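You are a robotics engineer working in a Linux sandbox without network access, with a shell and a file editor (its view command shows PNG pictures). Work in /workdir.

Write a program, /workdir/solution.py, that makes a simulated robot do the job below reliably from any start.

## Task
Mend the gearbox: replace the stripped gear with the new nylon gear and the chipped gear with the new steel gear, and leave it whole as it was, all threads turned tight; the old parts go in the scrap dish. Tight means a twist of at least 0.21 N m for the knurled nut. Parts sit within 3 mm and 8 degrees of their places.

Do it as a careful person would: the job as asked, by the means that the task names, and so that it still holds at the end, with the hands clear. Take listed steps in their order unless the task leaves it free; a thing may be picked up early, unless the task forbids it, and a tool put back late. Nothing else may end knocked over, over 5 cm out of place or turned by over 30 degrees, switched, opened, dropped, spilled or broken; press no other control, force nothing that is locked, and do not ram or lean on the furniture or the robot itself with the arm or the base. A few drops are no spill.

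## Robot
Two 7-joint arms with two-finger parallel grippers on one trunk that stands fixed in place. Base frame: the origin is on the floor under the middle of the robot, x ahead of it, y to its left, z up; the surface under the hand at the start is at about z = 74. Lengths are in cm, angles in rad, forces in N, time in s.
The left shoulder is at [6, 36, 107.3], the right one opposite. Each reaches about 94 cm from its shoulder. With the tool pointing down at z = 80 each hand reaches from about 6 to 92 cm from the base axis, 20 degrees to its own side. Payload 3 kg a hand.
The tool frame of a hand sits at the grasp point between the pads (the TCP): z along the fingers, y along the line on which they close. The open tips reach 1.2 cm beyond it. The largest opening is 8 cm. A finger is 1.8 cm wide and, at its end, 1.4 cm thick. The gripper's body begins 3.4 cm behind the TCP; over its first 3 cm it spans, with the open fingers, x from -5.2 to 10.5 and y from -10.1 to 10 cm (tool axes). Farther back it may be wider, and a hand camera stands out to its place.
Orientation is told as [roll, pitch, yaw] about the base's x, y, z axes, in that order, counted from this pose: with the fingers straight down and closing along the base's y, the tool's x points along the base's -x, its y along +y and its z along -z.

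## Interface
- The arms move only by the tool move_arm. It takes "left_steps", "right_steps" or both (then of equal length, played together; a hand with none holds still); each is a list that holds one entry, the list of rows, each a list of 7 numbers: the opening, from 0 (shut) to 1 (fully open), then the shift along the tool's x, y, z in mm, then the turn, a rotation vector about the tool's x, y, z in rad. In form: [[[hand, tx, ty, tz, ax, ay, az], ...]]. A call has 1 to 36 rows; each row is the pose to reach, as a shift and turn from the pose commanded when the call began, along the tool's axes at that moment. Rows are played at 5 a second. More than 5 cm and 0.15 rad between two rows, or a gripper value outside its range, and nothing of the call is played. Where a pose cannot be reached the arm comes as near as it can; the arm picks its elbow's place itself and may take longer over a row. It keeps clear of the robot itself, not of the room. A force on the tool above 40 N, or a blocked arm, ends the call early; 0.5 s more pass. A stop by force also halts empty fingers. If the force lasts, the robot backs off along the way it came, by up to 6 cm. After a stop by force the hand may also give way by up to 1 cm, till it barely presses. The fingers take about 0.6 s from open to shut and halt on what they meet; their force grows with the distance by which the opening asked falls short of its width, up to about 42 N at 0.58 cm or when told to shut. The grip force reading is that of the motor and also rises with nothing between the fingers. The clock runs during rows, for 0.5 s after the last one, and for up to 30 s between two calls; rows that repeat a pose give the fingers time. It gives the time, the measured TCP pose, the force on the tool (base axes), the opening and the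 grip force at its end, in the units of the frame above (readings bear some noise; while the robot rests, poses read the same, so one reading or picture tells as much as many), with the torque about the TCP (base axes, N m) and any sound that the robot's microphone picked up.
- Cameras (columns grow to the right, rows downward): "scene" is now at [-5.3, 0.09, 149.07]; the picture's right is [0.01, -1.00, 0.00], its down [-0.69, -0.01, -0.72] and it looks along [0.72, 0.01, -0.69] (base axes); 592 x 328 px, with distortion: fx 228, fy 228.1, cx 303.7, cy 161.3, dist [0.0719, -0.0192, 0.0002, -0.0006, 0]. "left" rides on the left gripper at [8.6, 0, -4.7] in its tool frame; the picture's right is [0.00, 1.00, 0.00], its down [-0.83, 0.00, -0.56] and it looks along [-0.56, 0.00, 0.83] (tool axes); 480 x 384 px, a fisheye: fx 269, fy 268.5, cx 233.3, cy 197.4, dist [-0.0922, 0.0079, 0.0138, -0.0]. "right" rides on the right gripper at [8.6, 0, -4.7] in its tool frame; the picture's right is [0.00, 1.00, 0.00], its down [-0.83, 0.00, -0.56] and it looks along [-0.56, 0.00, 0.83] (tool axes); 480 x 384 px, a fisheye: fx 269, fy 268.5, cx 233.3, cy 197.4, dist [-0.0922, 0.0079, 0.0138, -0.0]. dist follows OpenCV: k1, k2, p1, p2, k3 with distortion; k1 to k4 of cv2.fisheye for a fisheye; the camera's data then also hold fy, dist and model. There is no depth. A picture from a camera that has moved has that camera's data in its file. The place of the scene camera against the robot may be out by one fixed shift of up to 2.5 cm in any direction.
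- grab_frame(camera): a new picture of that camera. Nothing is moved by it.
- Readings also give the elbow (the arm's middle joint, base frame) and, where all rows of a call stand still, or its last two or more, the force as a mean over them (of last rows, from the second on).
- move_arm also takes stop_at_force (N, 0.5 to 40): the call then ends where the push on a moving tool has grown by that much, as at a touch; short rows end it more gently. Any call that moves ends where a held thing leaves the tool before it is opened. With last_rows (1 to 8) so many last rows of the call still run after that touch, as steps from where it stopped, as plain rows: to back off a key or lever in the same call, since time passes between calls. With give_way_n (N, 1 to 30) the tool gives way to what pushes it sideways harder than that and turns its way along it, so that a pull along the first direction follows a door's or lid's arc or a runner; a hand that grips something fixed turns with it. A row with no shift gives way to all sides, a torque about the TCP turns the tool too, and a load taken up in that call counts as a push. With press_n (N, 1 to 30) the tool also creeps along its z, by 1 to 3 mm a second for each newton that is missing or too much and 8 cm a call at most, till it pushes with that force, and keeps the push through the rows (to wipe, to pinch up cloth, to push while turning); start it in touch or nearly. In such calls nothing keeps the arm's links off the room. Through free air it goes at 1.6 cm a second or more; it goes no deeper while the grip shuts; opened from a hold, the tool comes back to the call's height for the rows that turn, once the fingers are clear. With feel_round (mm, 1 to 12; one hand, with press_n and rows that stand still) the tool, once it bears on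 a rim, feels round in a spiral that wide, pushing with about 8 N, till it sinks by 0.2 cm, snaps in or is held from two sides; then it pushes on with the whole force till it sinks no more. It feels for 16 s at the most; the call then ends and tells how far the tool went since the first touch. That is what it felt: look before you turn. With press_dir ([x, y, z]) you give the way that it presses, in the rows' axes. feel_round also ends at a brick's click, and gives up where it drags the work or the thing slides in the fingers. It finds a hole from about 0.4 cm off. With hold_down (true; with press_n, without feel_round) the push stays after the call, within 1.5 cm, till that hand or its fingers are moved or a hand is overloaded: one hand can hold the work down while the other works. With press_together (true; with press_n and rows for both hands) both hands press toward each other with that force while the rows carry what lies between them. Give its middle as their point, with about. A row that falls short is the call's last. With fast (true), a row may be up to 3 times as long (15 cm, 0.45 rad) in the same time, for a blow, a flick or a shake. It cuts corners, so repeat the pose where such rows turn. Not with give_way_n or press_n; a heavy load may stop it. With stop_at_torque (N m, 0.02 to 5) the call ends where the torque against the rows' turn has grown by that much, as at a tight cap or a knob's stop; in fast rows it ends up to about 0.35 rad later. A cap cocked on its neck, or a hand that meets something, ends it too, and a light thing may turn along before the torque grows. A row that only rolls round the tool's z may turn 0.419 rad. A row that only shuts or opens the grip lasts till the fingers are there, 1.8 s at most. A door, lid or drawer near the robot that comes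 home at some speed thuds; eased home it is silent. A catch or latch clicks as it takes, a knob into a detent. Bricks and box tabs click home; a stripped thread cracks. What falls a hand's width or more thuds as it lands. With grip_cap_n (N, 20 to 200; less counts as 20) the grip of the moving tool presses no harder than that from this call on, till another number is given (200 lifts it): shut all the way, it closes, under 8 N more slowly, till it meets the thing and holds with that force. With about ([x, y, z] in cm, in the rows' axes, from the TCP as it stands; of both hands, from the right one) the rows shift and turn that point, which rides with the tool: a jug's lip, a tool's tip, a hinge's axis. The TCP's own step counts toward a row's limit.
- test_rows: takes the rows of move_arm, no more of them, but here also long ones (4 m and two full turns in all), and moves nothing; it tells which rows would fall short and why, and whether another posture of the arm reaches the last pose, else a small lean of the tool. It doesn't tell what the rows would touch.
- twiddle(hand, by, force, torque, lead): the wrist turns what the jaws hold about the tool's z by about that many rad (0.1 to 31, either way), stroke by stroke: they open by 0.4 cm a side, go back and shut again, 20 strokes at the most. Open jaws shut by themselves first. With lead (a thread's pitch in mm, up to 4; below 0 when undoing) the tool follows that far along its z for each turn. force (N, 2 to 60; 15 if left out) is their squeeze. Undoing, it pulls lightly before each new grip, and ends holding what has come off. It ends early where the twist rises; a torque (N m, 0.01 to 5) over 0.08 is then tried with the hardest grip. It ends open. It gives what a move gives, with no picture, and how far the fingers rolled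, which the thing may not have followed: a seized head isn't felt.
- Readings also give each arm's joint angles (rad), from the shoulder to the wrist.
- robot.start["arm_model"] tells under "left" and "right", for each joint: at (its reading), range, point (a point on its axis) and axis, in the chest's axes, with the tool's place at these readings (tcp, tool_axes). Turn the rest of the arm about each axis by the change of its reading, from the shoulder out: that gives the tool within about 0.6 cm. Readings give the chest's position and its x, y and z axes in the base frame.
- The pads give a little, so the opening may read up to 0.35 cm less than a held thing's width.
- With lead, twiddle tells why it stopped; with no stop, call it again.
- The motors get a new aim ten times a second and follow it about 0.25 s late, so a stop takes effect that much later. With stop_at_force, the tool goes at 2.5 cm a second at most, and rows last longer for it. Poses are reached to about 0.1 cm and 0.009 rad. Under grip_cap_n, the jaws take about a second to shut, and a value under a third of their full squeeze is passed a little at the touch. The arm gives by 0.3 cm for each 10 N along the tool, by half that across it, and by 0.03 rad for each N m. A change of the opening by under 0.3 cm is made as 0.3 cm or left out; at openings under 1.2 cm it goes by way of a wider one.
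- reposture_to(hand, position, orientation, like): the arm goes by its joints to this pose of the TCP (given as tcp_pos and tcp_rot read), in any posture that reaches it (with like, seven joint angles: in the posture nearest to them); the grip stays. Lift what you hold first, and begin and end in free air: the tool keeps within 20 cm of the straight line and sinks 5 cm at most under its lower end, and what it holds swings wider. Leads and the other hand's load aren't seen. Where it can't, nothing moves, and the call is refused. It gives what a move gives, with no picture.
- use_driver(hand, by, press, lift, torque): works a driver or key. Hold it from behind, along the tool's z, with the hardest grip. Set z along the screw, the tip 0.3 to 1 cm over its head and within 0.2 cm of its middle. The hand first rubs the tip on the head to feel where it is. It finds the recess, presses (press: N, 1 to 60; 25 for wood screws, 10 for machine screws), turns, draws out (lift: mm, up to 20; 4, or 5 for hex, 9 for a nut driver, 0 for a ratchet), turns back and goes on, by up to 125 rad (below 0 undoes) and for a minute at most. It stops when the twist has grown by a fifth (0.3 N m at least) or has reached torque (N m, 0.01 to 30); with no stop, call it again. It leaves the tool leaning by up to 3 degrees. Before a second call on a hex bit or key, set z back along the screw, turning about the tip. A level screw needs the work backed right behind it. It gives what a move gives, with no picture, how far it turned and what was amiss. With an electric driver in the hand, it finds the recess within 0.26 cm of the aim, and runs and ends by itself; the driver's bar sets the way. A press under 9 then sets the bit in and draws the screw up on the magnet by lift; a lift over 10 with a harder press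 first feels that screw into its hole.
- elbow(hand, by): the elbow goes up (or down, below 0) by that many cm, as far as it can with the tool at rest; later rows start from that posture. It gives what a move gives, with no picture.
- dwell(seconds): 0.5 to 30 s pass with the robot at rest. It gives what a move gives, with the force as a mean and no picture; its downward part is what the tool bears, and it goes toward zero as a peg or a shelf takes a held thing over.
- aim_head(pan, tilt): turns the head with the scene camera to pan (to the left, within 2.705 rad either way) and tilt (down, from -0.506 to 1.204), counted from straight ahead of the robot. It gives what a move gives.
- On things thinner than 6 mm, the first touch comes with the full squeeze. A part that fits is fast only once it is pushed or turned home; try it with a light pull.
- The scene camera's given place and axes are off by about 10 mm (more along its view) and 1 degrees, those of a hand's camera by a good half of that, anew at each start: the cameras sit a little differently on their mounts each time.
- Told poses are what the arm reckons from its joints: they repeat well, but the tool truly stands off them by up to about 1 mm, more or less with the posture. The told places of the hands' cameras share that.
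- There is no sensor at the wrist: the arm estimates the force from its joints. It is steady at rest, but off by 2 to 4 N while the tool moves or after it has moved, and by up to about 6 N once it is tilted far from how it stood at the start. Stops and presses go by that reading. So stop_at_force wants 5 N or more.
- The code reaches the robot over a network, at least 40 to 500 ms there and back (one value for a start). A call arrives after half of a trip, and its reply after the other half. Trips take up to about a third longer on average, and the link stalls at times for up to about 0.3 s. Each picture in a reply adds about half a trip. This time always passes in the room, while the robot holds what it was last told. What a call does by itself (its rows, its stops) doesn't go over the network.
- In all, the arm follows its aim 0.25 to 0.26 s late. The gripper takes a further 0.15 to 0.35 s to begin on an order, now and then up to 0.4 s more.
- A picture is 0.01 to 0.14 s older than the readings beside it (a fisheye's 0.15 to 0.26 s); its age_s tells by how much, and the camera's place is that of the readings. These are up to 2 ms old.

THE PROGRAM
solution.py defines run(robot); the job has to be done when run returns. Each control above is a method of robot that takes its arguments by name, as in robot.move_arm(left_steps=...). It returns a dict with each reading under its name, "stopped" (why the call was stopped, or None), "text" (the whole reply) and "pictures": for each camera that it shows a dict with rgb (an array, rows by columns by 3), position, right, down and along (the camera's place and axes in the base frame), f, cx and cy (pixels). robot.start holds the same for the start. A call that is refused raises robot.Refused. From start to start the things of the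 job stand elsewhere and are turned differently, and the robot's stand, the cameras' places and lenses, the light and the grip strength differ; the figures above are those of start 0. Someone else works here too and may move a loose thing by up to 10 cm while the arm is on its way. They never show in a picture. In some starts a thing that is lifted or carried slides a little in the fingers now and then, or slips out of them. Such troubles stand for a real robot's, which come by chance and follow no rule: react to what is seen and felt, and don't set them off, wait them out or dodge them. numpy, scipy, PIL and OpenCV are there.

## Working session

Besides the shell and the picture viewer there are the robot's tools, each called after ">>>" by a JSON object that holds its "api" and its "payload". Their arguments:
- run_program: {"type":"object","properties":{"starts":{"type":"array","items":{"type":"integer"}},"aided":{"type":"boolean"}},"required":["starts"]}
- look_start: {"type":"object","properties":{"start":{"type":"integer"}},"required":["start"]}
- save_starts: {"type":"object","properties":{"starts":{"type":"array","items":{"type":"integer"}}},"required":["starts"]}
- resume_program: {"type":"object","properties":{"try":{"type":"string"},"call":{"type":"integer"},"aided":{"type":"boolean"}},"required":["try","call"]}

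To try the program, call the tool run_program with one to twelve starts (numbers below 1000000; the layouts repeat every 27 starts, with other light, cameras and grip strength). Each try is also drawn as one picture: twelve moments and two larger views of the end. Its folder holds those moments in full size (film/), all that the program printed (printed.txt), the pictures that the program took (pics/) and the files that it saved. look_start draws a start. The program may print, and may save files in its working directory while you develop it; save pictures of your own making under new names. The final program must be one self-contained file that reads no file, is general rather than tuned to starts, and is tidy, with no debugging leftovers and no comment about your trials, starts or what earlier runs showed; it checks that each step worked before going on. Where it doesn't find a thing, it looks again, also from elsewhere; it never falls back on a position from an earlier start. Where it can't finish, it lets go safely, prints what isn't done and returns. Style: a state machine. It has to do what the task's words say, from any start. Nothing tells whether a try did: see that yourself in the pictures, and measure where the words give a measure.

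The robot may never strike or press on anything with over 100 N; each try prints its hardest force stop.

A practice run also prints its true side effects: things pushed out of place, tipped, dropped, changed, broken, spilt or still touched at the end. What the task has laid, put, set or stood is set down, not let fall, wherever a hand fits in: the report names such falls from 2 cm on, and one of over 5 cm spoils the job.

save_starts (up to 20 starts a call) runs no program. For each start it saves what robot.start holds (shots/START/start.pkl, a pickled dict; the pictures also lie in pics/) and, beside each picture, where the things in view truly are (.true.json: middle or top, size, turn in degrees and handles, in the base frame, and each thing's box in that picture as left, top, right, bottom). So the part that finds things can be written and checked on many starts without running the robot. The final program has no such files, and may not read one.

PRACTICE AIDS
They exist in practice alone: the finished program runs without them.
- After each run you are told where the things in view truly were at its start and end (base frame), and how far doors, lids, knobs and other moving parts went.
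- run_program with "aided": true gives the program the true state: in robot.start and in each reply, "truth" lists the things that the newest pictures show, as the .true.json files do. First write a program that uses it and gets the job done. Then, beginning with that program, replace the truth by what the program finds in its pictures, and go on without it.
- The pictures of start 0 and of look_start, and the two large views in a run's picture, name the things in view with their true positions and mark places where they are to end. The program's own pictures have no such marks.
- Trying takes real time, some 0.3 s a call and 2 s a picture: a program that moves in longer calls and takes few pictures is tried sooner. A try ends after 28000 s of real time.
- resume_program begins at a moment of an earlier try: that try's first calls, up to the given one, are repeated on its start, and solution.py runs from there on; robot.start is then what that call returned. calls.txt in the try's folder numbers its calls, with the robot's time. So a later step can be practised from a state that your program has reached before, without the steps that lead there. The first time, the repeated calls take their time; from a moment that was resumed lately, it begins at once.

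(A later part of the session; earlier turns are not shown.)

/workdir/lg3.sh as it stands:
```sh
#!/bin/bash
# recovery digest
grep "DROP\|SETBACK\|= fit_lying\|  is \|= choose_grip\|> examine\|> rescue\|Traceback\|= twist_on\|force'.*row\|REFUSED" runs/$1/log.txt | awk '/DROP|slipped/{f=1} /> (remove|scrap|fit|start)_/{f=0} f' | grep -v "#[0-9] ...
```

```bash
cd /workdir; for s in 9 10 16 21; do echo "=== $s"; ./lg3.sh 040_start$s 150| grep -v "is .* on \(left\|right\) " | awk '!s[$0]++' | head -64; done
```

```text
=== 9
 DROP knurled nut at [2.89 -4.36 11.96]
 SETBACK the knurled nut slipped out of the fingers
 > examine knurled nut [66. 12. 74. 0. 0. 0.] 0.0
 = fit_lying 0.19 [67.04 14.39 74.85 0.39 0. -0.93] 1 seeds
 > examine knurled nut [66.1 16.69 74. 0. 0. -1.82] 9.0
 = fit_lying 0.85 [66.23 16.72 82.01 0.06 0. -1.55] 38 seeds
 > examine knurled nut [66.16 16.72 83.26] 0.0
 = fit_lying 0.84 [66.14 16.73 82.04 0.01 0. -0.48] 5 seeds
 is knurled nut on None [66.14 16.73 82.04 0.01 0. -0.48] ERR [0.04 0.03 -0.06] tilt 0.00 
 > rescue knurled nut
 = choose_grip Grip(pose=([66.13, 16.72, 84.09, 0.01, -0. , 0.05]), width=2.94, lean=(0.0), tilt=(0.0))
 > examine knurled nut [54. 4. 74. 0. 0. 0.] 0.0
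 = fit_lying 0.9 [54.11 3.99 73.93 0.05 0. -1.52] 1 seeds
 is knurled nut on None [54.11 3.99 74. 0. 0. -1.52] ERR [0.11 -0.01 0. ] tilt 0.00 
 DROP chipped gear at [5.74 -3.83 12.59]
 SETBACK the chipped gear slipped out of the fingers
 > examine chipped gear [65. 7. 74. 0. 0. 0.] 0.0
 = fit_lying 0.82 [64.08 7.63 76.78 2.43 0. 0.72] 1 seeds
 is chipped gear on None [64.08 7.63 76.78 2.43 0. 0.72] ERR [-0.52 0.73 4.58] tilt 2.41 
 > rescue chipped gear
 = choose_grip Grip(pose=([64.25, 7.43, 76.48, -0. , 0.33, -0.85]), width=6.44, lean=(-0.43), tilt=(1.6643951023931953))
 > examine chipped gear [67. -2. 74. 0. 0. 0.] 0.0
 = fit_lying 0.82 [66.18 -1.76 76.8 3.11 0. 0.49] 1 seeds
 is chipped gear on None [66.18 -1.76 76.8 3.11 0. 0.49] ERR [-0.02 -0.06 2.8 ] tilt 3.14 
 = choose_grip Grip(pose=([66.19, -1.77, 76.4 , -0.02, -0.42, -0.55]), width=6.44, lean=(0.93), tilt=(1.8188935718910688))
 > examine chipped gear [70. 7. 74. 0. 0. 0.] 0.0
 = fit_lying 0.77 [69.81 6.77 76.77 2.43 0. -1.1 ] 1 seeds
 is chipped gear on None [69.81 6.77 76.77 2.43 0. -1.1 ] ERR [0.91 0.37 5.17] tilt 2.41 
 = choose_grip Grip(pose=([69.42, 6.57, 76.82, 0. , -0.47, 0.47]), width=6.44, lean=(0.93), tilt=(1.0334954084936205))
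 > examine chipped gear [67. 3. 74. 0. 0. 0.] 0.0
 = fit_lying 0.77 [67.25 2.43 73.94 0.03 0. -2.32] 1 seeds
 is chipped gear on None [67.25 2.43 74. 0. 0. -2.32] ERR [0.05 -0.07 0. ] tilt 0.00 
 DROP stripped gear at [-1.57 -1.59 12.66]
 SETBACK the stripped gear slipped out of the fingers
 > examine stripped gear [68.01 21.6 74. 0. 0. -1.43] 9.0
 = fit_lying 0.67 [67.58 22.4 79.43 2.08 0. 3.14] 44 seeds
 > examine stripped gear [67.59 23.01 79.09] 0.0
 = fit_lying 0.67 [67.53 22.39 79.53 2.09 0. 3.05] 4 seeds
 is stripped gear on None [67.53 22.39 79.53 2.09 0. 3.05] ERR [-0.07 -1.71 4.63] tilt 2.06 
 > rescue stripped gear
 = choose_grip Grip(pose=([67.59, 23.09, 79.98, 0. , -0.12, -1.66]), width=4.56, lean=(0.93), tilt=(1.0334954084936205))
 > examine stripped gear [66. 2. 74. 0. 0. 0.] 0.0
 = fit_lying 0.79 [66.45 1.77 73.96 0.02 0. 0.71] 1 seeds
 is stripped gear on None [66.45 1.77 74. 0. 0. 0.71] ERR [-0.05 0.07 0. ] tilt 0.00 
 = twist_on_nut 0.4475
=== 10
 DROP nylon gear at [-9.93 -3.51 10.03]
 SETBACK the nylon gear slipped out of the fingers
 > examine nylon gear [66. 14. 74. 0. 0. 0.] 0.0
 = fit_lying 0.74 [66.39 14.36 73.96 0. 0. -0.59] 1 seeds
 is nylon gear on None [66.39 14.36 74. 0. 0. -0.59] ERR [-0.01 -0.04 0. ] tilt 0.00 
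 DROP cover at [2.8 -0.44 12.73]
 SETBACK the cover slipped out of the fingers
 > examine cover [50. -15. 74. 0. 0. 0.] 5.0
 = fit_lying 0.75 [51.93 -11.45 77.89 0.64 0. -1.01] 14 seeds
 > examine cover [49.76 -12.81 81.35] 0.0
 = fit_lying 0.74 [51.89 -11.48 77.84 0.63 0. -1.01] 4 seeds
 is cover on None [51.89 -11.48 77.84 0.32 0.55 -2.03] ERR [1.52 1. 3.94] tilt 0.59 yaw -0.107 
 > rescue cover
 = choose_grip Grip(pose=([49.51, -12.99, 82.06, 0.04, -0.37, 0.5 ]), width=3.56, lean=(0.2617993877991494), tilt=(0.0))
 > examine cover [41. -23. 74. 0. 0. 0.] 5.0
 = fit_lying 0.71 [39.43 -23.92 73.84 0.08 0. 2.25] 5 seeds
 > examine cover [39.7 -23.7 78.12] 0.0
 = fit_lying 0.71 [39.66 -23.66 73.91 0.01 0. 1.37] 1 seeds
 is cover on None [39.7 -23.67 74. 0. 0. -0.8 ] ERR [-0.13 -0.02 0. ] tilt 0.00 yaw -0.012 
 DROP knurled nut at [-0.2 -3.5 12.61]
 SETBACK the knurled nut slipped out of the fingers
 > examine knurled nut [51. 1. 74. 0. 0. 0.] 0.0
 = fit_lying 0.13 [54.13 -2.21 73.19 0.45 0. -2.8 ] 1 seeds
 > examine knurled nut [52.58 -4.81 74. 0. 0. 2.48] 9.0
 = fit_lying 0.89 [52.65 -4.76 82.07 0.03 0. -1.33] 45 seeds
 > examine knurled nut [52.62 -4.77 83.32] 0.0
 = fit_lying 0.89 [52.66 -4.75 82.04 0.02 0. -1.23] 5 seeds
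 is knurled nut on None [52.66 -4.75 82.04 0.02 0. -1.23] ERR [0.06 0.05 -0.06] tilt 0.00 
 > rescue knurled nut
 = choose_grip Grip(pose=([52.62, -4.76, 84.09, 0.01, -0.01, -0.44]), width=2.94, lean=(0.0), tilt=(0.0))
 > examine knurled nut [46. -20. 74. 0. 0. 0.] 0.0
 = fit_lying 0.94 [45.99 -20.01 73.95 0.04 0. -0.89] 1 seeds
 is knurled nut on None [45.99 -20.01 74. 0. 0. -0.89] ERR [-0.01 0.09 0. ] tilt 0.00 
 = twist_on_nut 0.3175
=== 16
 DROP knurled nut at [0.26 -3.99 12.61]
 SETBACK the knurled nut slipped out of the fingers
 > examine knurled nut [68. 0. 74. 0. 0. 0.] 0.0
 = fit_lying 0.32 [69.97 1.45 80.19 0.59 0. 2.93] 5 seeds
 > examine knurled nut [69.38 3.58 74. 0. 0. -1.88] 9.0
 = fit_lying 0.89 [69.46 3.68 82.06 0.04 0. -1.32] 46 seeds
 > examine knurled nut [69.41 3.67 83.31] 0.0
 = fit_lying 0.88 [69.44 3.65 82.01 0.03 0. -1.81] 5 seeds
 is knurled nut on None [69.44 3.65 82.01 0.03 0. -1.81] ERR [0.04 0.05 -0.09] tilt 0.00 
 > rescue knurled nut
 = choose_grip Grip(pose=([69.39, 3.66, 84.06, 0. , -0.03, -0.23]), width=2.94, lean=(0.0), tilt=(0.0))
 > examine knurled nut [46. 1. 74. 0. 0. 0.] 0.0
 = fit_lying 0.91 [46.02 1.06 73.95 0.02 0. -2.59] 1 seeds
 is knurled nut on None [46.02 1.06 74. 0. 0. -2.59] ERR [0.02 -0.04 0. ] tilt 0.00 
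 DROP cover at [2.83 -3.86 12.64]
 SETBACK the cover slipped out of the fingers
 > examine cover [67. 4. 74. 0. 0. 0.] 5.0
 = fit_lying 0.65 [71.55 0.4 78.04 0.65 0. -1.11] 16 seeds
 > examine cover [69.23 -0.75 81.47] 0.0
 = fit_lying 0.66 [71.82 0.53 78.25 0.71 0. -1.11] 4 seeds
 is cover on None [71.82 0.53 78.25 0.68 0.2 -1.35] ERR [1.49 0.94 4.35] tilt 0.77 yaw 0.152 
 > rescue cover
 = choose_grip Grip(pose=([69.12, -0.91, 82.27, 0.21, -0.28, 0.16]), width=3.56, lean=(0.39269908169872414), tilt=(0.0))
 > examine cover [56. 3. 74. 0. 0. 0.] 5.0
 = fit_lying 0.69 [58.12 -0.75 73.88 0.02 0. 1.48] 6 seeds
 > examine cover [58.2 -0.76 78.18] 0.0
 = fit_lying 0.72 [58.22 -0.68 73.9 0.02 0. 0.58] 1 seeds
 is cover on None [58.23 -0.75 74. 0. 0. 1.87] ERR [0. 0.04 0. ] tilt 0.00 yaw 0.003 
 DROP chipped gear at [0.13 -1.89 12.65]
 SETBACK the chipped gear slipped out of the fingers
 > examine chipped gear [65. 3. 74. 0. 0. 0.] 0.0
 = fit_lying 0.74 [64.86 3.17 76.77 2.42 0. 1.66] 3 seeds
 is chipped gear on None [64.86 3.17 76.77 2.42 0. 1.66] ERR [-0.94 -0.03 4.47] tilt 2.41 
 > rescue chipped gear
 = choose_grip Grip(pose=([65.13, 3.19, 76.47, -0. , 0.19, 0.09]), width=6.44, lean=(-0.43), tilt=(1.7952947962927703))
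 > examine chipped gear [46. 16. 74. 0. 0. 0.] 0.0
 = fit_lying 0.81 [44.68 16.32 76.83 2.45 0. 2.57] 1 seeds
 is chipped gear on None [44.68 16.32 76.83 2.45 0. 2.57] ERR [-0.52 -0.68 4.93] tilt 2.41 
 = choose_grip Grip(pose=([44.82, 16.54, 76.53, 0. , -0.35, -2.14]), width=6.44, lean=(0.93), tilt=(1.164395102393195))
 > examine chipped gear [46. 22. 74. 0. 0. 0.] 0.0
 = fit_lying 0.78 [46.01 21.76 73.99 0.01 0. -2.46] 1 seeds
 is chipped gear on None [46.01 21.76 74. 0. 0. -2.46] ERR [0.01 -0.04 0. ] tilt 0.00 
 DROP nylon gear at [-3.48 -3.89 12.51]
 SETBACK the nylon gear slipped out of the fingers
 > examine nylon gear [69.25 7.32 74. 0. 0. -0.13] 9.0
 = fit_lying 0.73 [69.77 6.87 78.09 0.58 0. 1.67] 36 seeds
 > examine nylon gear [70.15 6.91 78.68] 0.0
 = fit_lying 0.57 [69.93 7.06 78.05 0.83 0. 1.65] 3 seeds
 > examine nylon gear [89. 7. 74. 0. 0. 0.] 0.0
 = fit_lying 0.58 [89.58 7.12 75.13 0.82 0. 1.7 ] 1 seeds
 is nylon gear on None [89.58 7.12 75.13 0.82 0. 1.7 ] ERR [18.78 0.12 -1.47] tilt 0.58 
 > rescue nylon gear
 SETBACK can't get a grip on the nylon gear as it lies
 > examine nylon gear [89.58 7.12 75.13 0.82 0. 1.7 ] 9.0
 = fit_lying 0.62 [88.53 9.5 76.58 0.99 0. 1.7 ] 8 seeds
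 > examine nylon gear [89.12 9.57 76.97] 0.0
 = fit_lying 0.56 [89.83 9.47 74.6 0.91 0. 1.7 ] 1 seeds
 > examine nylon gear [89. 11. 74. 0. 0. 0.] 0.0
 = fit_lying 0.63 [89.39 10.39 75.05 0.94 0. 1.55] 1 seeds
 is nylon gear on None [89.39 10.39 75.05 0.94 0. 1.55] ERR [18.59 3.39 -1.55] tilt 0.58 
 > examine nylon gear [89.39 10.39 75.05 0.94 0. 1.55] 9.0
 = fit_lying 0.56 [88.87 18.62 74.69 1.03 0. 1.69] 9 seeds
 = fit_lying 0.58 [89.52 10.42 74.73 0.86 0. 1.69] 1 seeds
 is nylon gear on None [89.52 10.42 74.73 0.86 0. 1.69] ERR [18.72 3.42 -1.87] tilt 0.58 
=== 21
 SETBACK the knurled nut slipped out of the fingers
 > examine knurled nut [60.75 -12.83 74. 0. 0. -2.96] 9.0
 = fit_lying 0.88 [64.18 -16.36 84.56 0. 0. 2.38] 46 seeds
 > examine knurled nut [64.18 -16.35 85.81] 0.0
 = fit_lying 0.51 [63.99 -16.03 86.99 2.82 0. -0.77] 6 seeds
 > examine knurled nut [105. 2. 74. 0. 0. 0.] 0.0
 = fit_lying 0.05 [102.27 -0.12 75.23 0.57 0. -2.75] 1 seeds
 SETBACK can't find the knurled nut
 is knurled nut on gear case [64.27 -16.39 84.45 0. 0. -2.27] ERR [0.07 -0.09 -0.05] tilt 0.00 
 DROP stripped gear at [-1.93 1.35 12.68]
 SETBACK the stripped gear slipped out of the fingers
 > examine stripped gear [66.49 -15.75 74. 0. 0. -2.32] 9.0
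 = fit_lying 0.53 [66.24 -15.31 80.19 2.23 0. 2.09] 44 seeds
 > examine stripped gear [105. 2. 74. 0. 0. 0.] 0.0
 = fit_lying 0.11 [104.21 0.64 76.35 0.43 0. 2.96] 1 seeds
 > examine stripped gear [104. 16. 74. 0. 0. 0.] 0.0
 = fit_lying 0.13 [104.17 13.91 76. 0.43 0. -2.96] 1 seeds
 > examine stripped gear [65. -65. 74. 0. 0. 0.] 0.0
 = fit_lying 0.48 [63.91 -64.35 75.91 1.09 0. 0.02] 1 seeds
 > examine stripped gear [70. -65. 74. 0. 0. 0.] 0.0
 = fit_lying 0.41 [68.07 -64.5 76.01 1.11 0. 0.02] 1 seeds
 > examine stripped gear [59. -65. 74. 0. 0. 0.] 0.0
 = fit_lying 0.42 [58.33 -64.62 75.08 1.28 0. 0.2 ] 1 seeds
 SETBACK can't find the stripped gear
 = fit_lying 0.5 [66.48 -15.33 80.07 2.29 0. 2.12] 44 seeds
 = fit_lying 0.08 [104.27 1.44 76.43 0.55 0. -2.97] 1 seeds
 = fit_lying 0.15 [104.96 13.95 75.68 0.42 0. -3.03] 1 seeds
 = fit_lying 0.37 [64.72 -64.73 75.02 1.26 0. 0.2 ] 1 seeds
 = fit_lying 0.46 [68.06 -64.5 75.91 1.09 0. 0.02] 1 seeds
 > examine stripped gear [58. -65. 74. 0. 0. 0.] 0.0
 = fit_lying 0.39 [58.27 -64.56 75.36 1.28 0. 0.31] 1 seeds
 = fit_lying 0.51 [66.4 -15.3 79.79 2.23 0. 2.05] 44 seeds
 = fit_lying 0.07 [104.3 1.71 76.48 0.55 0. -2.96] 1 seeds
 = fit_lying 0.15 [106.38 13.69 75.17 0.42 0. -2.98] 1 seeds
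 > examine stripped gear [66. -65. 74. 0. 0. 0.] 0.0
 = fit_lying 0.46 [64.5 -64.39 76.05 1.08 0. 0.03] 1 seeds
 = fit_lying 0.48 [68.01 -64.55 75.78 1.1 0. 0.02] 1 seeds
 > examine stripped gear [74. -65. 74. 0. 0. 0.] 0.0
 = fit_lying 0.42 [73.66 -64.78 74.91 1.32 0. 0.32] 1 seeds
 = fit_lying 0.52 [66.33 -15.29 80.24 2.18 0. 2.03] 44 seeds
 > examine stripped gear [101. 18. 74. 0. 0. 0.] 0.0
 = fit_lying 0.1 [98.69 18.75 75.57 0.54 0. -2.81] 1 seeds
 = fit_lying 0.4 [65.02 -64.81 75.14 1.31 0. 0.26] 1 seeds
 = fit_lying 0.34 [70.1 -64.76 74.95 1.25 0. 0.22] 1 seeds
 = fit_lying 0.49 [58.12 -67.38 77.49 2.02 0. -3.14] 1 seeds
 > examine stripped gear [75. -65. 74. 0. 0. 0.] 0.0
 = fit_lying 0.41 [74.08 -64.8 74.97 1.28 0. 0.33] 1 seeds
 = fit_lying 0.63 [66.05 -15.2 80.56 2.24 0. 2.06] 44 seeds
 > examine stripped gear [66.54 -14.94 80.12] 0.0
 = fit_lying 0.65 [66.01 -15.18 80.6 2.19 0. 2.06] 4 seeds
 is stripped gear on None [66.01 -15.18 80.6 2.19 0. 2.06] ERR [-1.39 -0.78 5. ] tilt 2.27 
 > rescue stripped gear
 = choose_grip Grip(pose=([66.76, -14.78, 80.94, -0. , 0.36, 0.49]), width=4.56, lean=(-0.43), tilt=(1.402595714594046))
 > examine stripped gear [52. -29. 74. 0. 0. 0.] 0.0
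 = fit_lying 0.77 [51.94 -30.67 76.98 2.03 0. 2.95] 1 seeds
 is stripped gear on None [51.94 -30.67 76.98 2.03 0. 2.95] ERR [-0.36 -1.77 4.48] tilt 2.06 
 = choose_grip Grip(pose=([51.89, -29.98, 77.44, 0.23, -0.08, -1.67]), width=4.56, lean=(0.93), tilt=(1.0334954084936205))
 > examine stripped gear [49. -30. 74. 0. 0. 0.] 0.0
 = fit_lying 0.75 [49.15 -29.97 74.09 0.02 0. -0.24] 1 seeds
 is stripped gear on None [49.15 -29.97 74. 0. 0. -0.24] ERR [-0.05 0.03 0. ] tilt 0.00 
 DROP nylon gear at [-2.31 0.01 12.67]
 SETBACK the nylon gear slipped out of the fingers
 > examine nylon gear [65.71 -14.6 74. 0. 0. -0.42] 9.0
 = fit_lying 0.55 [68.68 -16.91 80.56 2.18 0. -2.32] 45 seeds
```

```bash
cd /workdir && ls && wc -l src/*.py && cat build.py && cat ed.py
```

```text
__pycache__
build.py
col.py
dev.py
e1.py
e10.py
e11.py
e11a.py
e2.py
e3.py
e4.py
e5.py
e6.py
e7.py
e8.py
e9.py
ed.py
exp_head.py
geo.py
lg.sh
lg2.sh
lg3.sh
lib.py
mont.py
pics
runs
shots
sm.sh
solution.py
src
src_034
start0
t1.py
t10.py
t11.py
t12.py
t13.py
t14.py
t15.py
t16.py
t17.py
t18.py
t19.py
t2.py
t20.py
t21.py
t22.py
t23.py
t3.py
t4.py
t5.py
t6.py
t7.py
t8.py
t9.py
tab.py
tile.py
vis0.py
   83 src/devtail.py
  202 src/p1_shapes.py
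  337 src/p2_vision.py
  253 src/p3_hand.py
  181 src/p4_scene.py
  746 src/p5_job.py
 1802 total
import sys,glob,re
parts=[''.join(l for l in open(f) if '#DEV' not in l).strip('\n') for f in sorted(glob.glob('/workdir/src/p*.py'))]
text='\n\n\n'.join(parts)+'\n'
if 'dev' in sys.argv: text+=open('/workdir/src/devtail.py').read()
for f in sys.argv[2:]: text+=open(f).read()
if 'dev' in sys.argv: text+='\nrun = _hooked(run)\n'
open('/workdir/solution.py','w').write(text)
compile(text,'solution.py','exec'); print(len(text.split('\n')),'lines')
def sub(f, a, b, n=1):
    f='/workdir/src/'+{1:'p1_shapes.py',2:'p2_vision.py',3:'p3_hand.py',4:'p4_scene.py',5:'p5_job.py','d':'devtail.py'}.get(f,f)
    s = open(f).read(); assert a in s, (f, a); open(f, 'w').write(s.replace(a, b, n))
def between(f, a, b, new):
    f='/workdir/src/'+{1:'p1_shapes.py',2:'p2_vision.py',3:'p3_hand.py',4:'p4_scene.py',5:'p5_job.py','d':'devtail.py'}.get(f,f)
    s = open(f).read(); i=s.index(a); k=s.index(b,i+1) if b else len(s); open(f,'w').write(s[:i]+new+s[k:])
```

```bash
cd /workdir && cat src/p1_shapes.py src/p2_vision.py
```

```text
"""Mend the gearbox: take it apart, swap both gears, close it and tighten the nut.

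Lengths are in cm. A pose is [x, y, z, roll, pitch, yaw]. A part's origin lies at its
foot, on its bore; the case's lies under its stud, with x pointing away from the motor.
A hand's pose is that of its TCP, with z pointing up the gripper and the camera at -x.
"""
import math
from collections import Counter, namedtuple
from enum import Enum, auto
from functools import lru_cache
from itertools import product

import cv2
import numpy as np
from scipy.spatial.transform import Rotation

TABLE = 74.0
FINGERS_DOWN = np.diag([-1.0, 1.0, -1.0])


# ---------------------------------------------------------------- poses

def turn_of(pose):
    return Rotation.from_euler("xyz", pose[3:]).as_matrix()


def tilt_of(pose):
    return math.acos(np.clip(turn_of(pose)[2, 2], -1.0, 1.0))


def to_base(pose, points):
    return np.asarray(points) @ turn_of(pose).T + pose[:3]


def to_local(pose, points):
    return (np.asarray(points) - pose[:3]) @ turn_of(pose)


def compose(outer, inner):
    turn = Rotation.from_matrix(turn_of(outer) @ turn_of(inner))
    return np.r_[to_base(outer, inner[:3]), turn.as_euler("xyz")]


def invert(pose):
    return np.r_[to_local(pose, np.zeros(3)), Rotation.from_matrix(turn_of(pose).T).as_euler("xyz")]


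def upright(x, y, z, yaw=0.0):
    return np.array([x, y, z, 0.0, 0.0, yaw])


def raised(pose, by):
    return pose + upright(0.0, 0.0, by)


def at_height(points, z):
    return np.concatenate([points[..., :2], np.full(points.shape[:-1] + (1,), z)], axis=-1)


def apart(one, other):
    """The distance between points or poses, seen from above."""
    return np.linalg.norm(one[..., :2] - other[..., :2], axis=-1)


def wrap(angle):
    return (angle + math.pi) % (2 * math.pi) - math.pi


def square_grid(centre, half, step):
    """Points round a centre; the first index runs along x, the second along y."""
    axis = np.arange(-int(half / step), int(half / step) + 1) * step
    return np.stack(np.meshgrid(axis, axis, indexing="ij"), -1) + np.asarray(centre)[:2]


# ---------------------------------------------------------------- shapes

# An upright prism over a rounded rectangle, in its part's own axes; blur is the
# uncertainty of its outline in a picture, in pixels (large for teeth).
Block = namedtuple("Block", "x y half_x half_y radius foot top blur", defaults=(0.6,))
# Blocks give outlines and take up room, rims only give outlines, bulk only takes up room.
# With a floor, the first block is hollow down to that height.
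Shape = namedtuple("Shape", "blocks rims bulk floor", defaults=((), (), None))
WALL = 0.4


def disc(radius, foot, top, blur=0.6, x=0.0, y=0.0):
    return Block(x, y, radius, radius, radius, foot, top, blur)


def bore(radius, top):
    return disc(radius, top, top, 0.3)


def housing(foot, top):
    return Block(-1.9, 0.3, 7.6, 4.8, 1.2, foot, top)


MOTOR = Block(-15.2, 2.9, 5.7, 3.2, 0.5, 0.0, 6.8)
STUD = disc(0.4, 0.0, 11.1)
POST = disc(0.4, 0.0, 6.5, x=-4.46)
WORM = Block(-5.0, 2.9, 4.5, 0.8, 0.3, 2.2, 4.5)
COLLAR = disc(0.8, 0.0, 4.7)
DOWELS = (disc(0.3, 0.0, 6.1, x=-8.25, y=0.3), disc(0.3, 0.0, 6.1, x=4.5, y=0.3))

NUT = Shape((disc(1.47, 0.6, 1.9),), (bore(0.4, 1.9),), (disc(0.8, 0.0, 0.6),))
CLUSTER = Shape((disc(2.28, 0.0, 1.4, 1.5), disc(1.08, 1.4, 3.8, 1.5)), (bore(0.4, 3.8),))
WHEEL = Shape((disc(3.22, 0.0, 0.8, 1.2), disc(1.08, 0.8, 2.8)), (bore(0.4, 2.8),))
COVER = Shape((housing(0.0, 3.4), disc(1.78, 3.4, 5.2)), (bore(0.45, 5.2),))
BOSS = Shape(COVER.blocks[1:], COVER.rims)
OPEN_CASE = Shape((housing(0.5, 4.6),), (Block(-1.9, 0.3, 7.2, 4.4, 0.8, 4.6, 4.6),),
                  (MOTOR, STUD, POST, WORM, COLLAR) + DOWELS, floor=2.2)
DISH = Shape((Block(0.0, 0.0, 6.0, 8.0, 1.7, 0.0, 2.2),), floor=0.4)


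def closed_case(cover_foot, nut_foot=None):
    blocks = (housing(0.5, cover_foot + 3.4), disc(1.78, cover_foot + 3.4, cover_foot + 5.2))
    if nut_foot is None:
        return Shape(blocks, (), (MOTOR, STUD))
    return Shape(blocks + (disc(1.47, nut_foot + 0.6, nut_foot + 1.9),), (bore(0.4, nut_foot + 1.9),), (MOTOR,))


def is_round(shape):
    return shape.blocks[0].half_x == shape.blocks[0].radius


def height_of(shape):
    return max(block.top for block in shape.blocks + shape.bulk)


def hub_of(shape):
    """The middle of a round part's widest disc."""
    return np.array([0.0, 0.0, (shape.blocks[0].foot + shape.blocks[0].top) / 2])


def lying_poses(shape, steepest):
    """Poses in which a round part touches a floor, with its hub over the origin."""
    poses = []
    for tilt in np.arange(0.0, steepest + 0.01, math.pi / 12):
        count = math.ceil(20 * math.sin(tilt) + 0.01)
        for heading in (np.arange(count) + 0.1) * 2 * math.pi / count:
            pose = np.array([0.0, 0.0, 0.0, tilt, 0.0, heading])
            pose[:3] -= [*to_base(pose, hub_of(shape))[:2], to_base(pose, skin_of(shape))[:, 2].min()]
            poses.append(pose)
    return poses


def all_round(shape):
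    """A round part's shape with the outlines that show only when it has toppled."""
    return Shape(shape.blocks + shape.bulk, shape.rims + (bore(shape.rims[0].radius, 0.0),))


@lru_cache(maxsize=None)
def outline(block, step=0.3):
    """Points round a block and their outward normals."""
    inner = np.array([block.half_x, block.half_y]) - block.radius
    count = max(5, int(math.pi / 2 * block.radius / step))
    points, normals = [], []
    for quarter, signs in enumerate([(1, 1), (-1, 1), (-1, -1), (1, -1)]):
        angles = (quarter + (np.arange(count) + 0.5) / count) * math.pi / 2
        normal = np.c_[np.cos(angles), np.sin(angles)]
        points.append(signs * inner + block.radius * normal)
        normals.append(normal)
        length = 2 * inner[quarter % 2]
        steps = int(length / step)
        if steps:
            angle = (quarter + 1) * math.pi / 2
            normal = np.array([math.cos(angle), math.sin(angle)])
            run = (np.arange(steps) + 0.5)[:, None] / steps * length * [-normal[1], normal[0]]
            points.append(signs * inner + block.radius * normal + run)
            normals.append(np.tile(normal, (steps, 1)))
    return np.vstack(points) + [block.x, block.y], np.vstack(normals)


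def plan_distance(block, points):
    """Signed distance from a block's outline, seen from above."""
    over = np.abs(points[..., :2] - [block.x, block.y]) - [block.half_x, block.half_y] + block.radius
    return np.linalg.norm(np.maximum(over, 0), axis=-1) + np.minimum(over.max(-1), 0) - block.radius


def hull_of(block):
    """Points whose convex hull is the block."""
    ring = outline(block)[0]
    return np.vstack([at_height(ring, block.foot), at_height(ring, block.top)])


def hulls_of(shape, pose):
    return [to_base(pose, hull_of(block)) for block in shape.blocks + shape.bulk]


@lru_cache(maxsize=None)
def skin_of(shape):
    """Points that cover a shape's sides and what is seen of it from above."""
    points = []
    for block in shape.blocks + shape.bulk:
        ring, normal = outline(block, 0.6)
        top = block.top
        if shape.floor and block is shape.blocks[0]:
            ring, top = np.vstack([ring, ring - WALL * normal]), shape.floor
        grid = square_grid(block, max(block.half_x, block.half_y), 1.0)
        points += [at_height(ring, z) for z in np.linspace(block.foot, block.top, 2 + int(block.top - block.foot))]
        points.append(at_height(grid[plan_distance(block, grid) < 0], top))
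    return np.vstack(points)
from p1_shapes import *  #DEV

# ---------------------------------------------------------------- pictures

def sample(image, pixels):
    """An image's values at points between its pixels; 0 outside it."""
    flat = pixels.reshape(-1, 2).astype(np.float32)
    padded = np.vstack([flat, np.zeros((-len(flat) % 512, 2), np.float32)]).reshape(-1, 512, 2)
    values = cv2.remap(image, padded, None, cv2.INTER_LINEAR)
    return values.reshape(padded.size // 2, -1)[:len(flat)].reshape(pixels.shape[:-1] + image.shape[2:])


def ramp(values, start, end):
    return np.clip((values - start) / (end - start), 0, 1).astype(np.float32)


class Camera:
    """What has been learnt about a hand's camera."""

    def __init__(self):
        self.mount = np.zeros(6)  # its shift and turn off its told place
        self.table_tint = None


class Picture:
    """A hand camera's picture, with what it shows sorted by colour."""

    def __init__(self, data, camera, tool, gap):
        self.lens = data
        self.camera = camera
        self.tool = tool
        self.told_axes = np.array([data["right"], data["down"], data["along"]]).T
        rgb = data["rgb"].astype(np.float32)
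        red, green, blue = cv2.split(rgb)
        self.channels = np.dstack([cv2.GaussianBlur((red + green + blue) / 3, (0, 0), 0.6),
                                   cv2.GaussianBlur(red - blue, (0, 0), 0.9),
                                   cv2.GaussianBlur(green - (red + blue) / 2, (0, 0), 0.9)])
        self.valid = np.zeros(red.shape, np.float32)
        cv2.circle(self.valid, (int(data["cx"]), int(data["cy"])), int(0.97 * data["f"]), 1, -1)
        self.valid[:3] = self.valid[-3:] = self.valid[:, :3] = self.valid[:, -3:] = 0
        self._hide_fingers(gap)
        self.colours = self._sort_colours(rgb)

    def eye(self, mount=None):
        """The camera's place and axes."""
        mount = self.camera.mount if mount is None else mount
        return (self.lens["position"] + self.told_axes @ mount[:3],
                self.told_axes @ Rotation.from_rotvec(mount[3:]).as_matrix())

    def project(self, points, mount=None):
        place, axes = self.eye(mount)
        ray = (points - place) @ axes
        side = np.maximum(np.hypot(ray[..., 0], ray[..., 1]), 1e-9)
        angle = np.minimum(np.arctan2(side, ray[..., 2]), 1.5)
        scale = angle * np.polyval([*self.lens["dist"][::-1], 1.0], angle ** 2) / side
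        return (ray[..., :2] * scale[..., None] * [self.lens["f"], self.lens["fy"]]
                + [self.lens["cx"], self.lens["cy"]])

    def silhouette(self, hulls, border=0):
        """1 where the picture shows any of the convex hulls, or lies within a border of pixels."""
        mask = np.zeros(self.valid.shape, np.float32)
        for points in hulls:
            cv2.fillConvexPoly(mask, cv2.convexHull(self.project(points).astype(np.int32)), 1)
        return cv2.dilate(mask, np.ones((2 * border + 1,) * 2, np.uint8))

    def hide(self, shape, pose, border):
        """Leave out the part of the picture that a thing takes up."""
        self.valid = self.valid * (1 - self.silhouette(hulls_of(shape, pose), border))

    def _hide_fingers(self, gap):
        margin = 0.12 if self.camera.mount.any() else 0.6
        pad = [(0.0, -1.2), (1.5, -1.2), (0.0, 1.4), (1.8, 1.4)]
        shank = [(0.6, 1.2), (2.0, 0.0), (3.0, 3.6), (5.5, 3.0)]
        hulls = [to_base(self.tool, [[x, side * (gap / 2 + y + dy), z + dz] for y, z in piece
                                     for x in (-1.0 - margin, 1.0 + margin)
                                     for dy in (-margin, margin) for dz in (-margin, margin)])
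                 for side in (-1, 1) for piece in (pad, shank)]
        self.valid *= 1 - self.silhouette(hulls)

    def _sort_colours(self, rgb):
        """Colours are judged against the table's, the commonest one in the camera's first picture."""
        red, green, blue = cv2.split(np.log(cv2.GaussianBlur(rgb, (0, 0), 1.0) + 6))
        tints = np.dstack([red - blue, (red + green + blue) / 3])
        if self.camera.table_tint is None:
            seen = tints[self.valid > 0]
            levels = np.arange(-0.5, 1.5, 0.02)
            near = max((np.abs(seen[:, 0] - level) < 0.08 for level in levels), key=np.sum)
            self.camera.table_tint = np.median(seen[near], axis=0)
        warmth, light = np.moveaxis(tints - self.camera.table_tint, -1, 0)
        blue, gold = ramp(warmth, -0.6, -0.75), ramp(warmth, 0.1, 0.2)
        cool = np.maximum(ramp(warmth, -0.13, -0.23), ramp(light, -1.0, -1.3))
        wood = (1 - cool) * (1 - gold)
        return {"wood": wood, "grey": cool * (1 - blue) * (1 - gold), "blue": blue, "gold": gold,
                "grey or greasy": (1 - wood * ramp(light, -0.7, -0.45)) * (1 - blue)}

    @lru_cache(maxsize=8)
    def slopes(self, blur):
        """The picture's structure tensor (xx, xy, yy), summed over its channels."""
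        smooth = cv2.GaussianBlur(self.channels, (0, 0), blur)
        dx, dy = (cv2.Sobel(smooth, cv2.CV_32F, *order, scale=0.125) for order in ((1, 0), (0, 1)))
        return np.dstack([(dx * dx).sum(2), (dx * dy).sum(2), (dy * dy).sum(2)]) * self.valid[..., None]


# ---------------------------------------------------------------- fitting shapes to edges

Edges = namedtuple("Edges", "points pixels normals blur")
MOUNT_SPREAD = np.array([0.6, 0.6, 0.6, 0.012, 0.012, 0.012])
FEWEST_EDGES = 25


def visible_edges(shape, pose, picture):
    """The points of a shape's outlines that the picture can show."""
    points, tangents, blur = [], [], []
    for block in shape.blocks + shape.rims:
        ring, normal = outline(block)
        for z in {block.foot, block.top}:
            points.append(at_height(ring, z))
            tangents.append(at_height(normal[:, ::-1] * [-1, 1], 0.0))
            blur.append(np.full(len(ring), block.blur * (1 if z == block.top else 2)))
    points, tangents, blur = np.vstack(points), np.vstack(tangents), np.concatenate(blur)
    sight = to_local(pose, picture.eye()[0]) - points
    sight /= np.linalg.norm(sight, axis=1, keepdims=True)
    rays = points[:, None] + sight[:, None] * np.geomspace(0.2, 14, 28)[:, None]
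    seen = np.ones(len(points), bool)
    for block in shape.blocks + shape.bulk:
        inside = (rays[..., 2] > block.foot) & (rays[..., 2] < block.top) & (plan_distance(block, rays) < 0)
        seen &= ~inside.any(1)
    pixels = picture.project(to_base(pose, points))
    along = picture.project(to_base(pose, points + 0.02 * tangents)) - pixels
    normals = along[:, ::-1] * [1, -1] / np.maximum(np.linalg.norm(along, axis=1, keepdims=True), 1e-9)
    seen &= sample(picture.valid, pixels) > 0.99
    return Edges(points[seen], pixels[seen], normals[seen], blur[seen])


def edge_support(tensor, pixels, normals):
    """0 to 1: how clearly the picture has an edge across each normal."""
    xx, xy, yy = np.moveaxis(sample(tensor, pixels), -1, 0)
    nx, ny = normals.T
    across = xx * nx * nx + 2 * xy * nx * ny + yy * ny * ny
    return np.maximum(2 * across - xx - yy, 0) / (xx + yy + 4.0)


def support(shape, pose, picture):
    """0 to 1: how well the picture's edges bear a pose out, in the direction where they do so least."""
    edges = visible_edges(shape, pose, picture)
    if len(edges.points) < FEWEST_EDGES:
        return 0.0
    values = edge_support(picture.slopes(0.8), edges.pixels, edges.normals)
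    angles = np.arange(6) * math.pi / 6
    weights = (edges.normals @ [np.cos(angles), np.sin(angles)]) ** 2 / edges.blur[:, None]
    return float((values @ weights / (weights.sum(0) + 1.0)).min())


def best_shift(shape, pose, picture, reach, turns):
    """The pose, shifted over its floor and turned, whose outlines lie best on edges."""
    shifts = square_grid((0, 0), reach, 0.12).reshape(-1, 2)
    ways = np.eye(3)[:2]
    tensor = picture.slopes(1.3)
    best, best_score = pose, -1.0
    for turn in turns:
        turned = pose + upright(0, 0, 0, turn)
        edges = visible_edges(shape, turned, picture)
        if len(edges.points) < FEWEST_EDGES:
            continue
        points = to_base(turned, edges.points)
        rates = np.stack([picture.project(points + 0.5 * way) - picture.project(points - 0.5 * way) for way in ways])
        pixels = edges.pixels + np.tensordot(shifts, rates, 1)
        scores = np.average(edge_support(tensor, pixels, edges.normals), axis=1, weights=1 / edges.blur)
        if scores.max() > best_score:
            best, best_score = turned + upright(*shifts[scores.argmax()] @ ways), scores.max()
    return best


def edge_score(shape, pose, picture):
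    """0 to 1: how well the picture's edges bear a pose out, on the whole."""
    edges = visible_edges(shape, pose, picture)
    if len(edges.points) < FEWEST_EDGES:
        return 0.0
    weights = 1 / edges.blur
    return float(edge_support(picture.slopes(1.0), edges.pixels, edges.normals) @ weights / (weights.sum() + 5.0))


def best_rise(shape, pose, picture, lowest, highest):
    """How far above a pose a shape's outlines lie best on edges, and their score."""
    score, rise = max((edge_score(shape, raised(pose, rise), picture), rise)
                      for rise in np.arange(lowest, highest, 0.05))
    return rise, score


def snap(edges, picture, reach):
    """The nearest strong edge across each outline point: (points, pixels, normals, weights)."""
    offsets = np.arange(-reach - 1, reach + 1.01, 0.5)
    tangents = edges.normals[:, ::-1] * [-1, 1] * np.maximum(1.0, 1.5 * edges.blur)[:, None]
    line = edges.pixels[:, None] + offsets[:, None] * edges.normals[:, None]
    profile = sum(sample(picture.channels, line + k * tangents[:, None]) for k in (-1, 0, 1)) / 3
    slope = np.linalg.norm(profile[:, 2:] - profile[:, :-2], axis=2)
    offsets = offsets[1:-1]
    crests = (slope[:, 1:-1] >= slope[:, :-2]) & (slope[:, 1:-1] > slope[:, 2:])
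    merit = crests * slope[:, 1:-1] * np.exp(-0.5 * (offsets[1:-1] / (0.6 * reach)) ** 2)
    index, rows = merit.argmax(1) + 1, np.arange(len(slope))
    before, peak, after = (slope[rows, index + k] for k in (-1, 0, 1))
    offset = offsets[index] + 0.25 * (before - after) / np.minimum(before - 2 * peak + after, -1e-6)
    found = merit.max(1) > 0
    weights = peak ** 2 / (peak ** 2 + 25.0) / edges.blur
    pixels = edges.pixels + offset[:, None] * edges.normals
    return edges.points[found], pixels[found], edges.normals[found], weights[found]


def match_edges(shape, poses, pictures, reach):
    """Each picture that shows enough of the shape, with the edges found in it."""
    edges = [visible_edges(shape, pose, picture) for pose, picture in zip(poses, pictures)]
    return [(picture, *snap(seen, picture, reach)) for picture, seen in zip(pictures, edges)
            if len(seen.points) >= FEWEST_EDGES]


def adjust(matches, pose, prior, spread, free_mount):
    """Robust least squares over a pose and, if asked, the camera's mount.

    spread tells how far the pose may lie off the prior, along and about the prior's own axes.
    """
    def misfit(values):
        moved = compose(prior, values[:6])
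        return np.concatenate([((picture.project(to_base(moved, points), values[6:]) - pixels) * normals).sum(1)
                               for picture, points, pixels, normals, _ in matches])

    if not matches:
        return pose
    camera = matches[0][0].camera
    values = np.r_[compose(invert(prior), pose), camera.mount]
    spread = np.r_[spread, MOUNT_SPREAD * free_mount]
    free = np.flatnonzero(spread)
    stiffness = 1 / spread[free] ** 2
    weights = np.concatenate([match[-1] for match in matches])
    for tolerance in (3.0, 3.0, 1.2, 1.2, 1.2):
        error = misfit(values)
        rates = np.stack([(misfit(values + 1e-4 * np.eye(12)[k]) - error) / 1e-4 for k in free], 1)
        trust = 0.25 * weights ** 2 / (1 + (error * weights / tolerance) ** 2)
        values[free] -= np.linalg.solve(rates.T @ (rates * trust[:, None]) + np.diag(stiffness),
                                        rates.T @ (trust * error) + stiffness * values[free])
    camera.mount = values[6:]
    return compose(prior, values[:6])


def refine(shape, pose, pictures, spread, prior=None, free_mount=False, reaches=(4, 3, 2)):
    """Pull a pose onto the nearest edges."""
    prior = pose if prior is None else prior
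    for reach in reaches:
        pose = adjust(match_edges(shape, [pose] * len(pictures), pictures, reach), pose, prior, spread, free_mount)
    return pose


def spread_on_floor(shape, height=0.0):
    return np.array([5.0, 5.0, height, 0.0, 0.0, 0.0 if is_round(shape) else 0.5])


def fit_standing(shape, pose, picture, reach=1.0, height=0.0):
    """The pose of an upright thing from one picture, given a guess within reach."""
    turns = (0.0,) if is_round(shape) else np.arange(-4, 5) * 0.025
    return refine(shape, best_shift(shape, pose, picture, reach, turns), [picture], spread_on_floor(shape, height))


def overlap(shape, colour, pose, picture):
    """0 to 1: how well a shape's silhouette agrees with a patch of a colour."""
    inside, near = (picture.silhouette(hulls_of(shape, pose), border) * picture.valid for border in (0, 10))
    patch = picture.colours[colour] * near
    return float((inside * patch).sum() / (np.maximum(inside, patch).sum() + 1.0))


def fit_lying(shape, colour, points, pictures, steepest):
    """The (score, pose) of a round thing that lies, tilted up to steepest, at about one of the points."""
    def edges(pose):
        return np.mean([edge_score(shape, pose, picture) for picture in pictures])

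    def backing(pose, pictures=pictures):
        return np.mean([edge_score(shape, pose, picture) * overlap(shape, colour, pose, picture) ** 2
                        for picture in pictures])

    def best_depth(pose):
        sight = upright(*(to_base(pose, hub_of(shape)) - pictures[0].eye()[0]))
        return max((pose + sight * rise / sight[2] for rise in np.linspace(-1.2, 1.2, 9)), key=edges)

    guesses = [best_shift(shape, pose + point, pictures[0], 2.2, [0.0])
               for pose, point in product(lying_poses(shape, steepest), points)]
    guesses.sort(key=lambda pose: -backing(pose, pictures[:1]))
    guesses = sorted(map(best_depth, guesses[:20 + 3 * len(points)]), key=backing)[-10:]
    spread = np.array([0.3, 0.3, 0.3, 0.15, 0.15, 0.0])
    pose = max((refine(shape, guess, pictures, spread) for guess in guesses), key=backing)
    x, y, _ = turn_of(pose)[:, 2]
    score = 0.7 * edges(pose) + 0.3 * np.mean([overlap(shape, colour, pose, picture) for picture in pictures])
    return score, np.r_[pose[:3], tilt_of(pose), 0.0, math.atan2(x, -y)]


def calibrate(shape, pose, pictures):
    """Solve for a camera's mount and a thing's pose from several pictures of it."""
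    singles = [fit_standing(shape, pose, picture, 2.0, height=1.0) for picture in pictures]
    spread = spread_on_floor(shape, 0.05)
    fitted = adjust(match_edges(shape, singles, pictures, 2), pose, pose, spread, True)
    return refine(shape, fitted, pictures, spread, pose, True, (4, 3, 2, 2))


# ---------------------------------------------------------------- finding things by colour

def patches(shape, colour, picture, centre, reach, yaws):
    """The best (score, pose) at which a patch of a colour has the shape's footprint."""
    solids = [shape.blocks[0]] + [MOTOR] * (MOTOR in shape.bulk)
    cell = 0.25 if is_round(shape) else 0.5
    extent = max(np.abs(outline(block)[0]).max() for block in solids) + 3.0
    grid, stamp = square_grid(centre, reach + extent, cell), square_grid((0, 0), extent, cell)
    ground = picture.colours["wood"] + (colour != "blue") * picture.colours["blue"]
    layers = np.dstack([picture.valid, picture.colours[colour] * picture.valid, ground * picture.valid])
    foot, middle, top = (sample(layers, picture.project(at_height(grid, TABLE + z)))
                         for z in np.linspace(solids[0].foot, solids[0].top, 3))
    around = np.maximum(foot, top)

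    def share(values, seen, mask):
        """The mean of the values under a mask; what isn't seen counts a little against it."""
        kernel = mask.astype(np.float32) / mask.sum()
        hits, known = (cv2.filter2D(image, -1, kernel, borderType=cv2.BORDER_CONSTANT) for image in (values, seen))
        return hits / (0.7 * known + 0.3)

    scores = []
    for yaw in yaws:
        local = to_local(upright(0, 0, 0, yaw), at_height(stamp, 0.0))
        distance = np.min([plan_distance(block, local) for block in solids], axis=0)
        scores.append(share(middle[..., 1], middle[..., 0], distance < 0) ** 2
                      * share(around[..., 2], around[..., 0], (distance > 0.3) & (distance < 1.4)))
    return peaks(np.array(scores) * (apart(grid, centre) < reach), grid, yaws, 2.5)


def peaks(scores, grid, yaws, spacing):
    """The three best (score, pose) that lie apart, from a map of scores for each yaw."""
    best = []
    for _ in range(3):
        turn, *index = np.unravel_index(scores.argmax(), scores.shape)
        best.append((float(scores.max()), upright(*grid[tuple(index)], TABLE, yaws[turn])))
        scores[:, apart(grid, best[-1][1]) < spacing] = 0
    return best
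```

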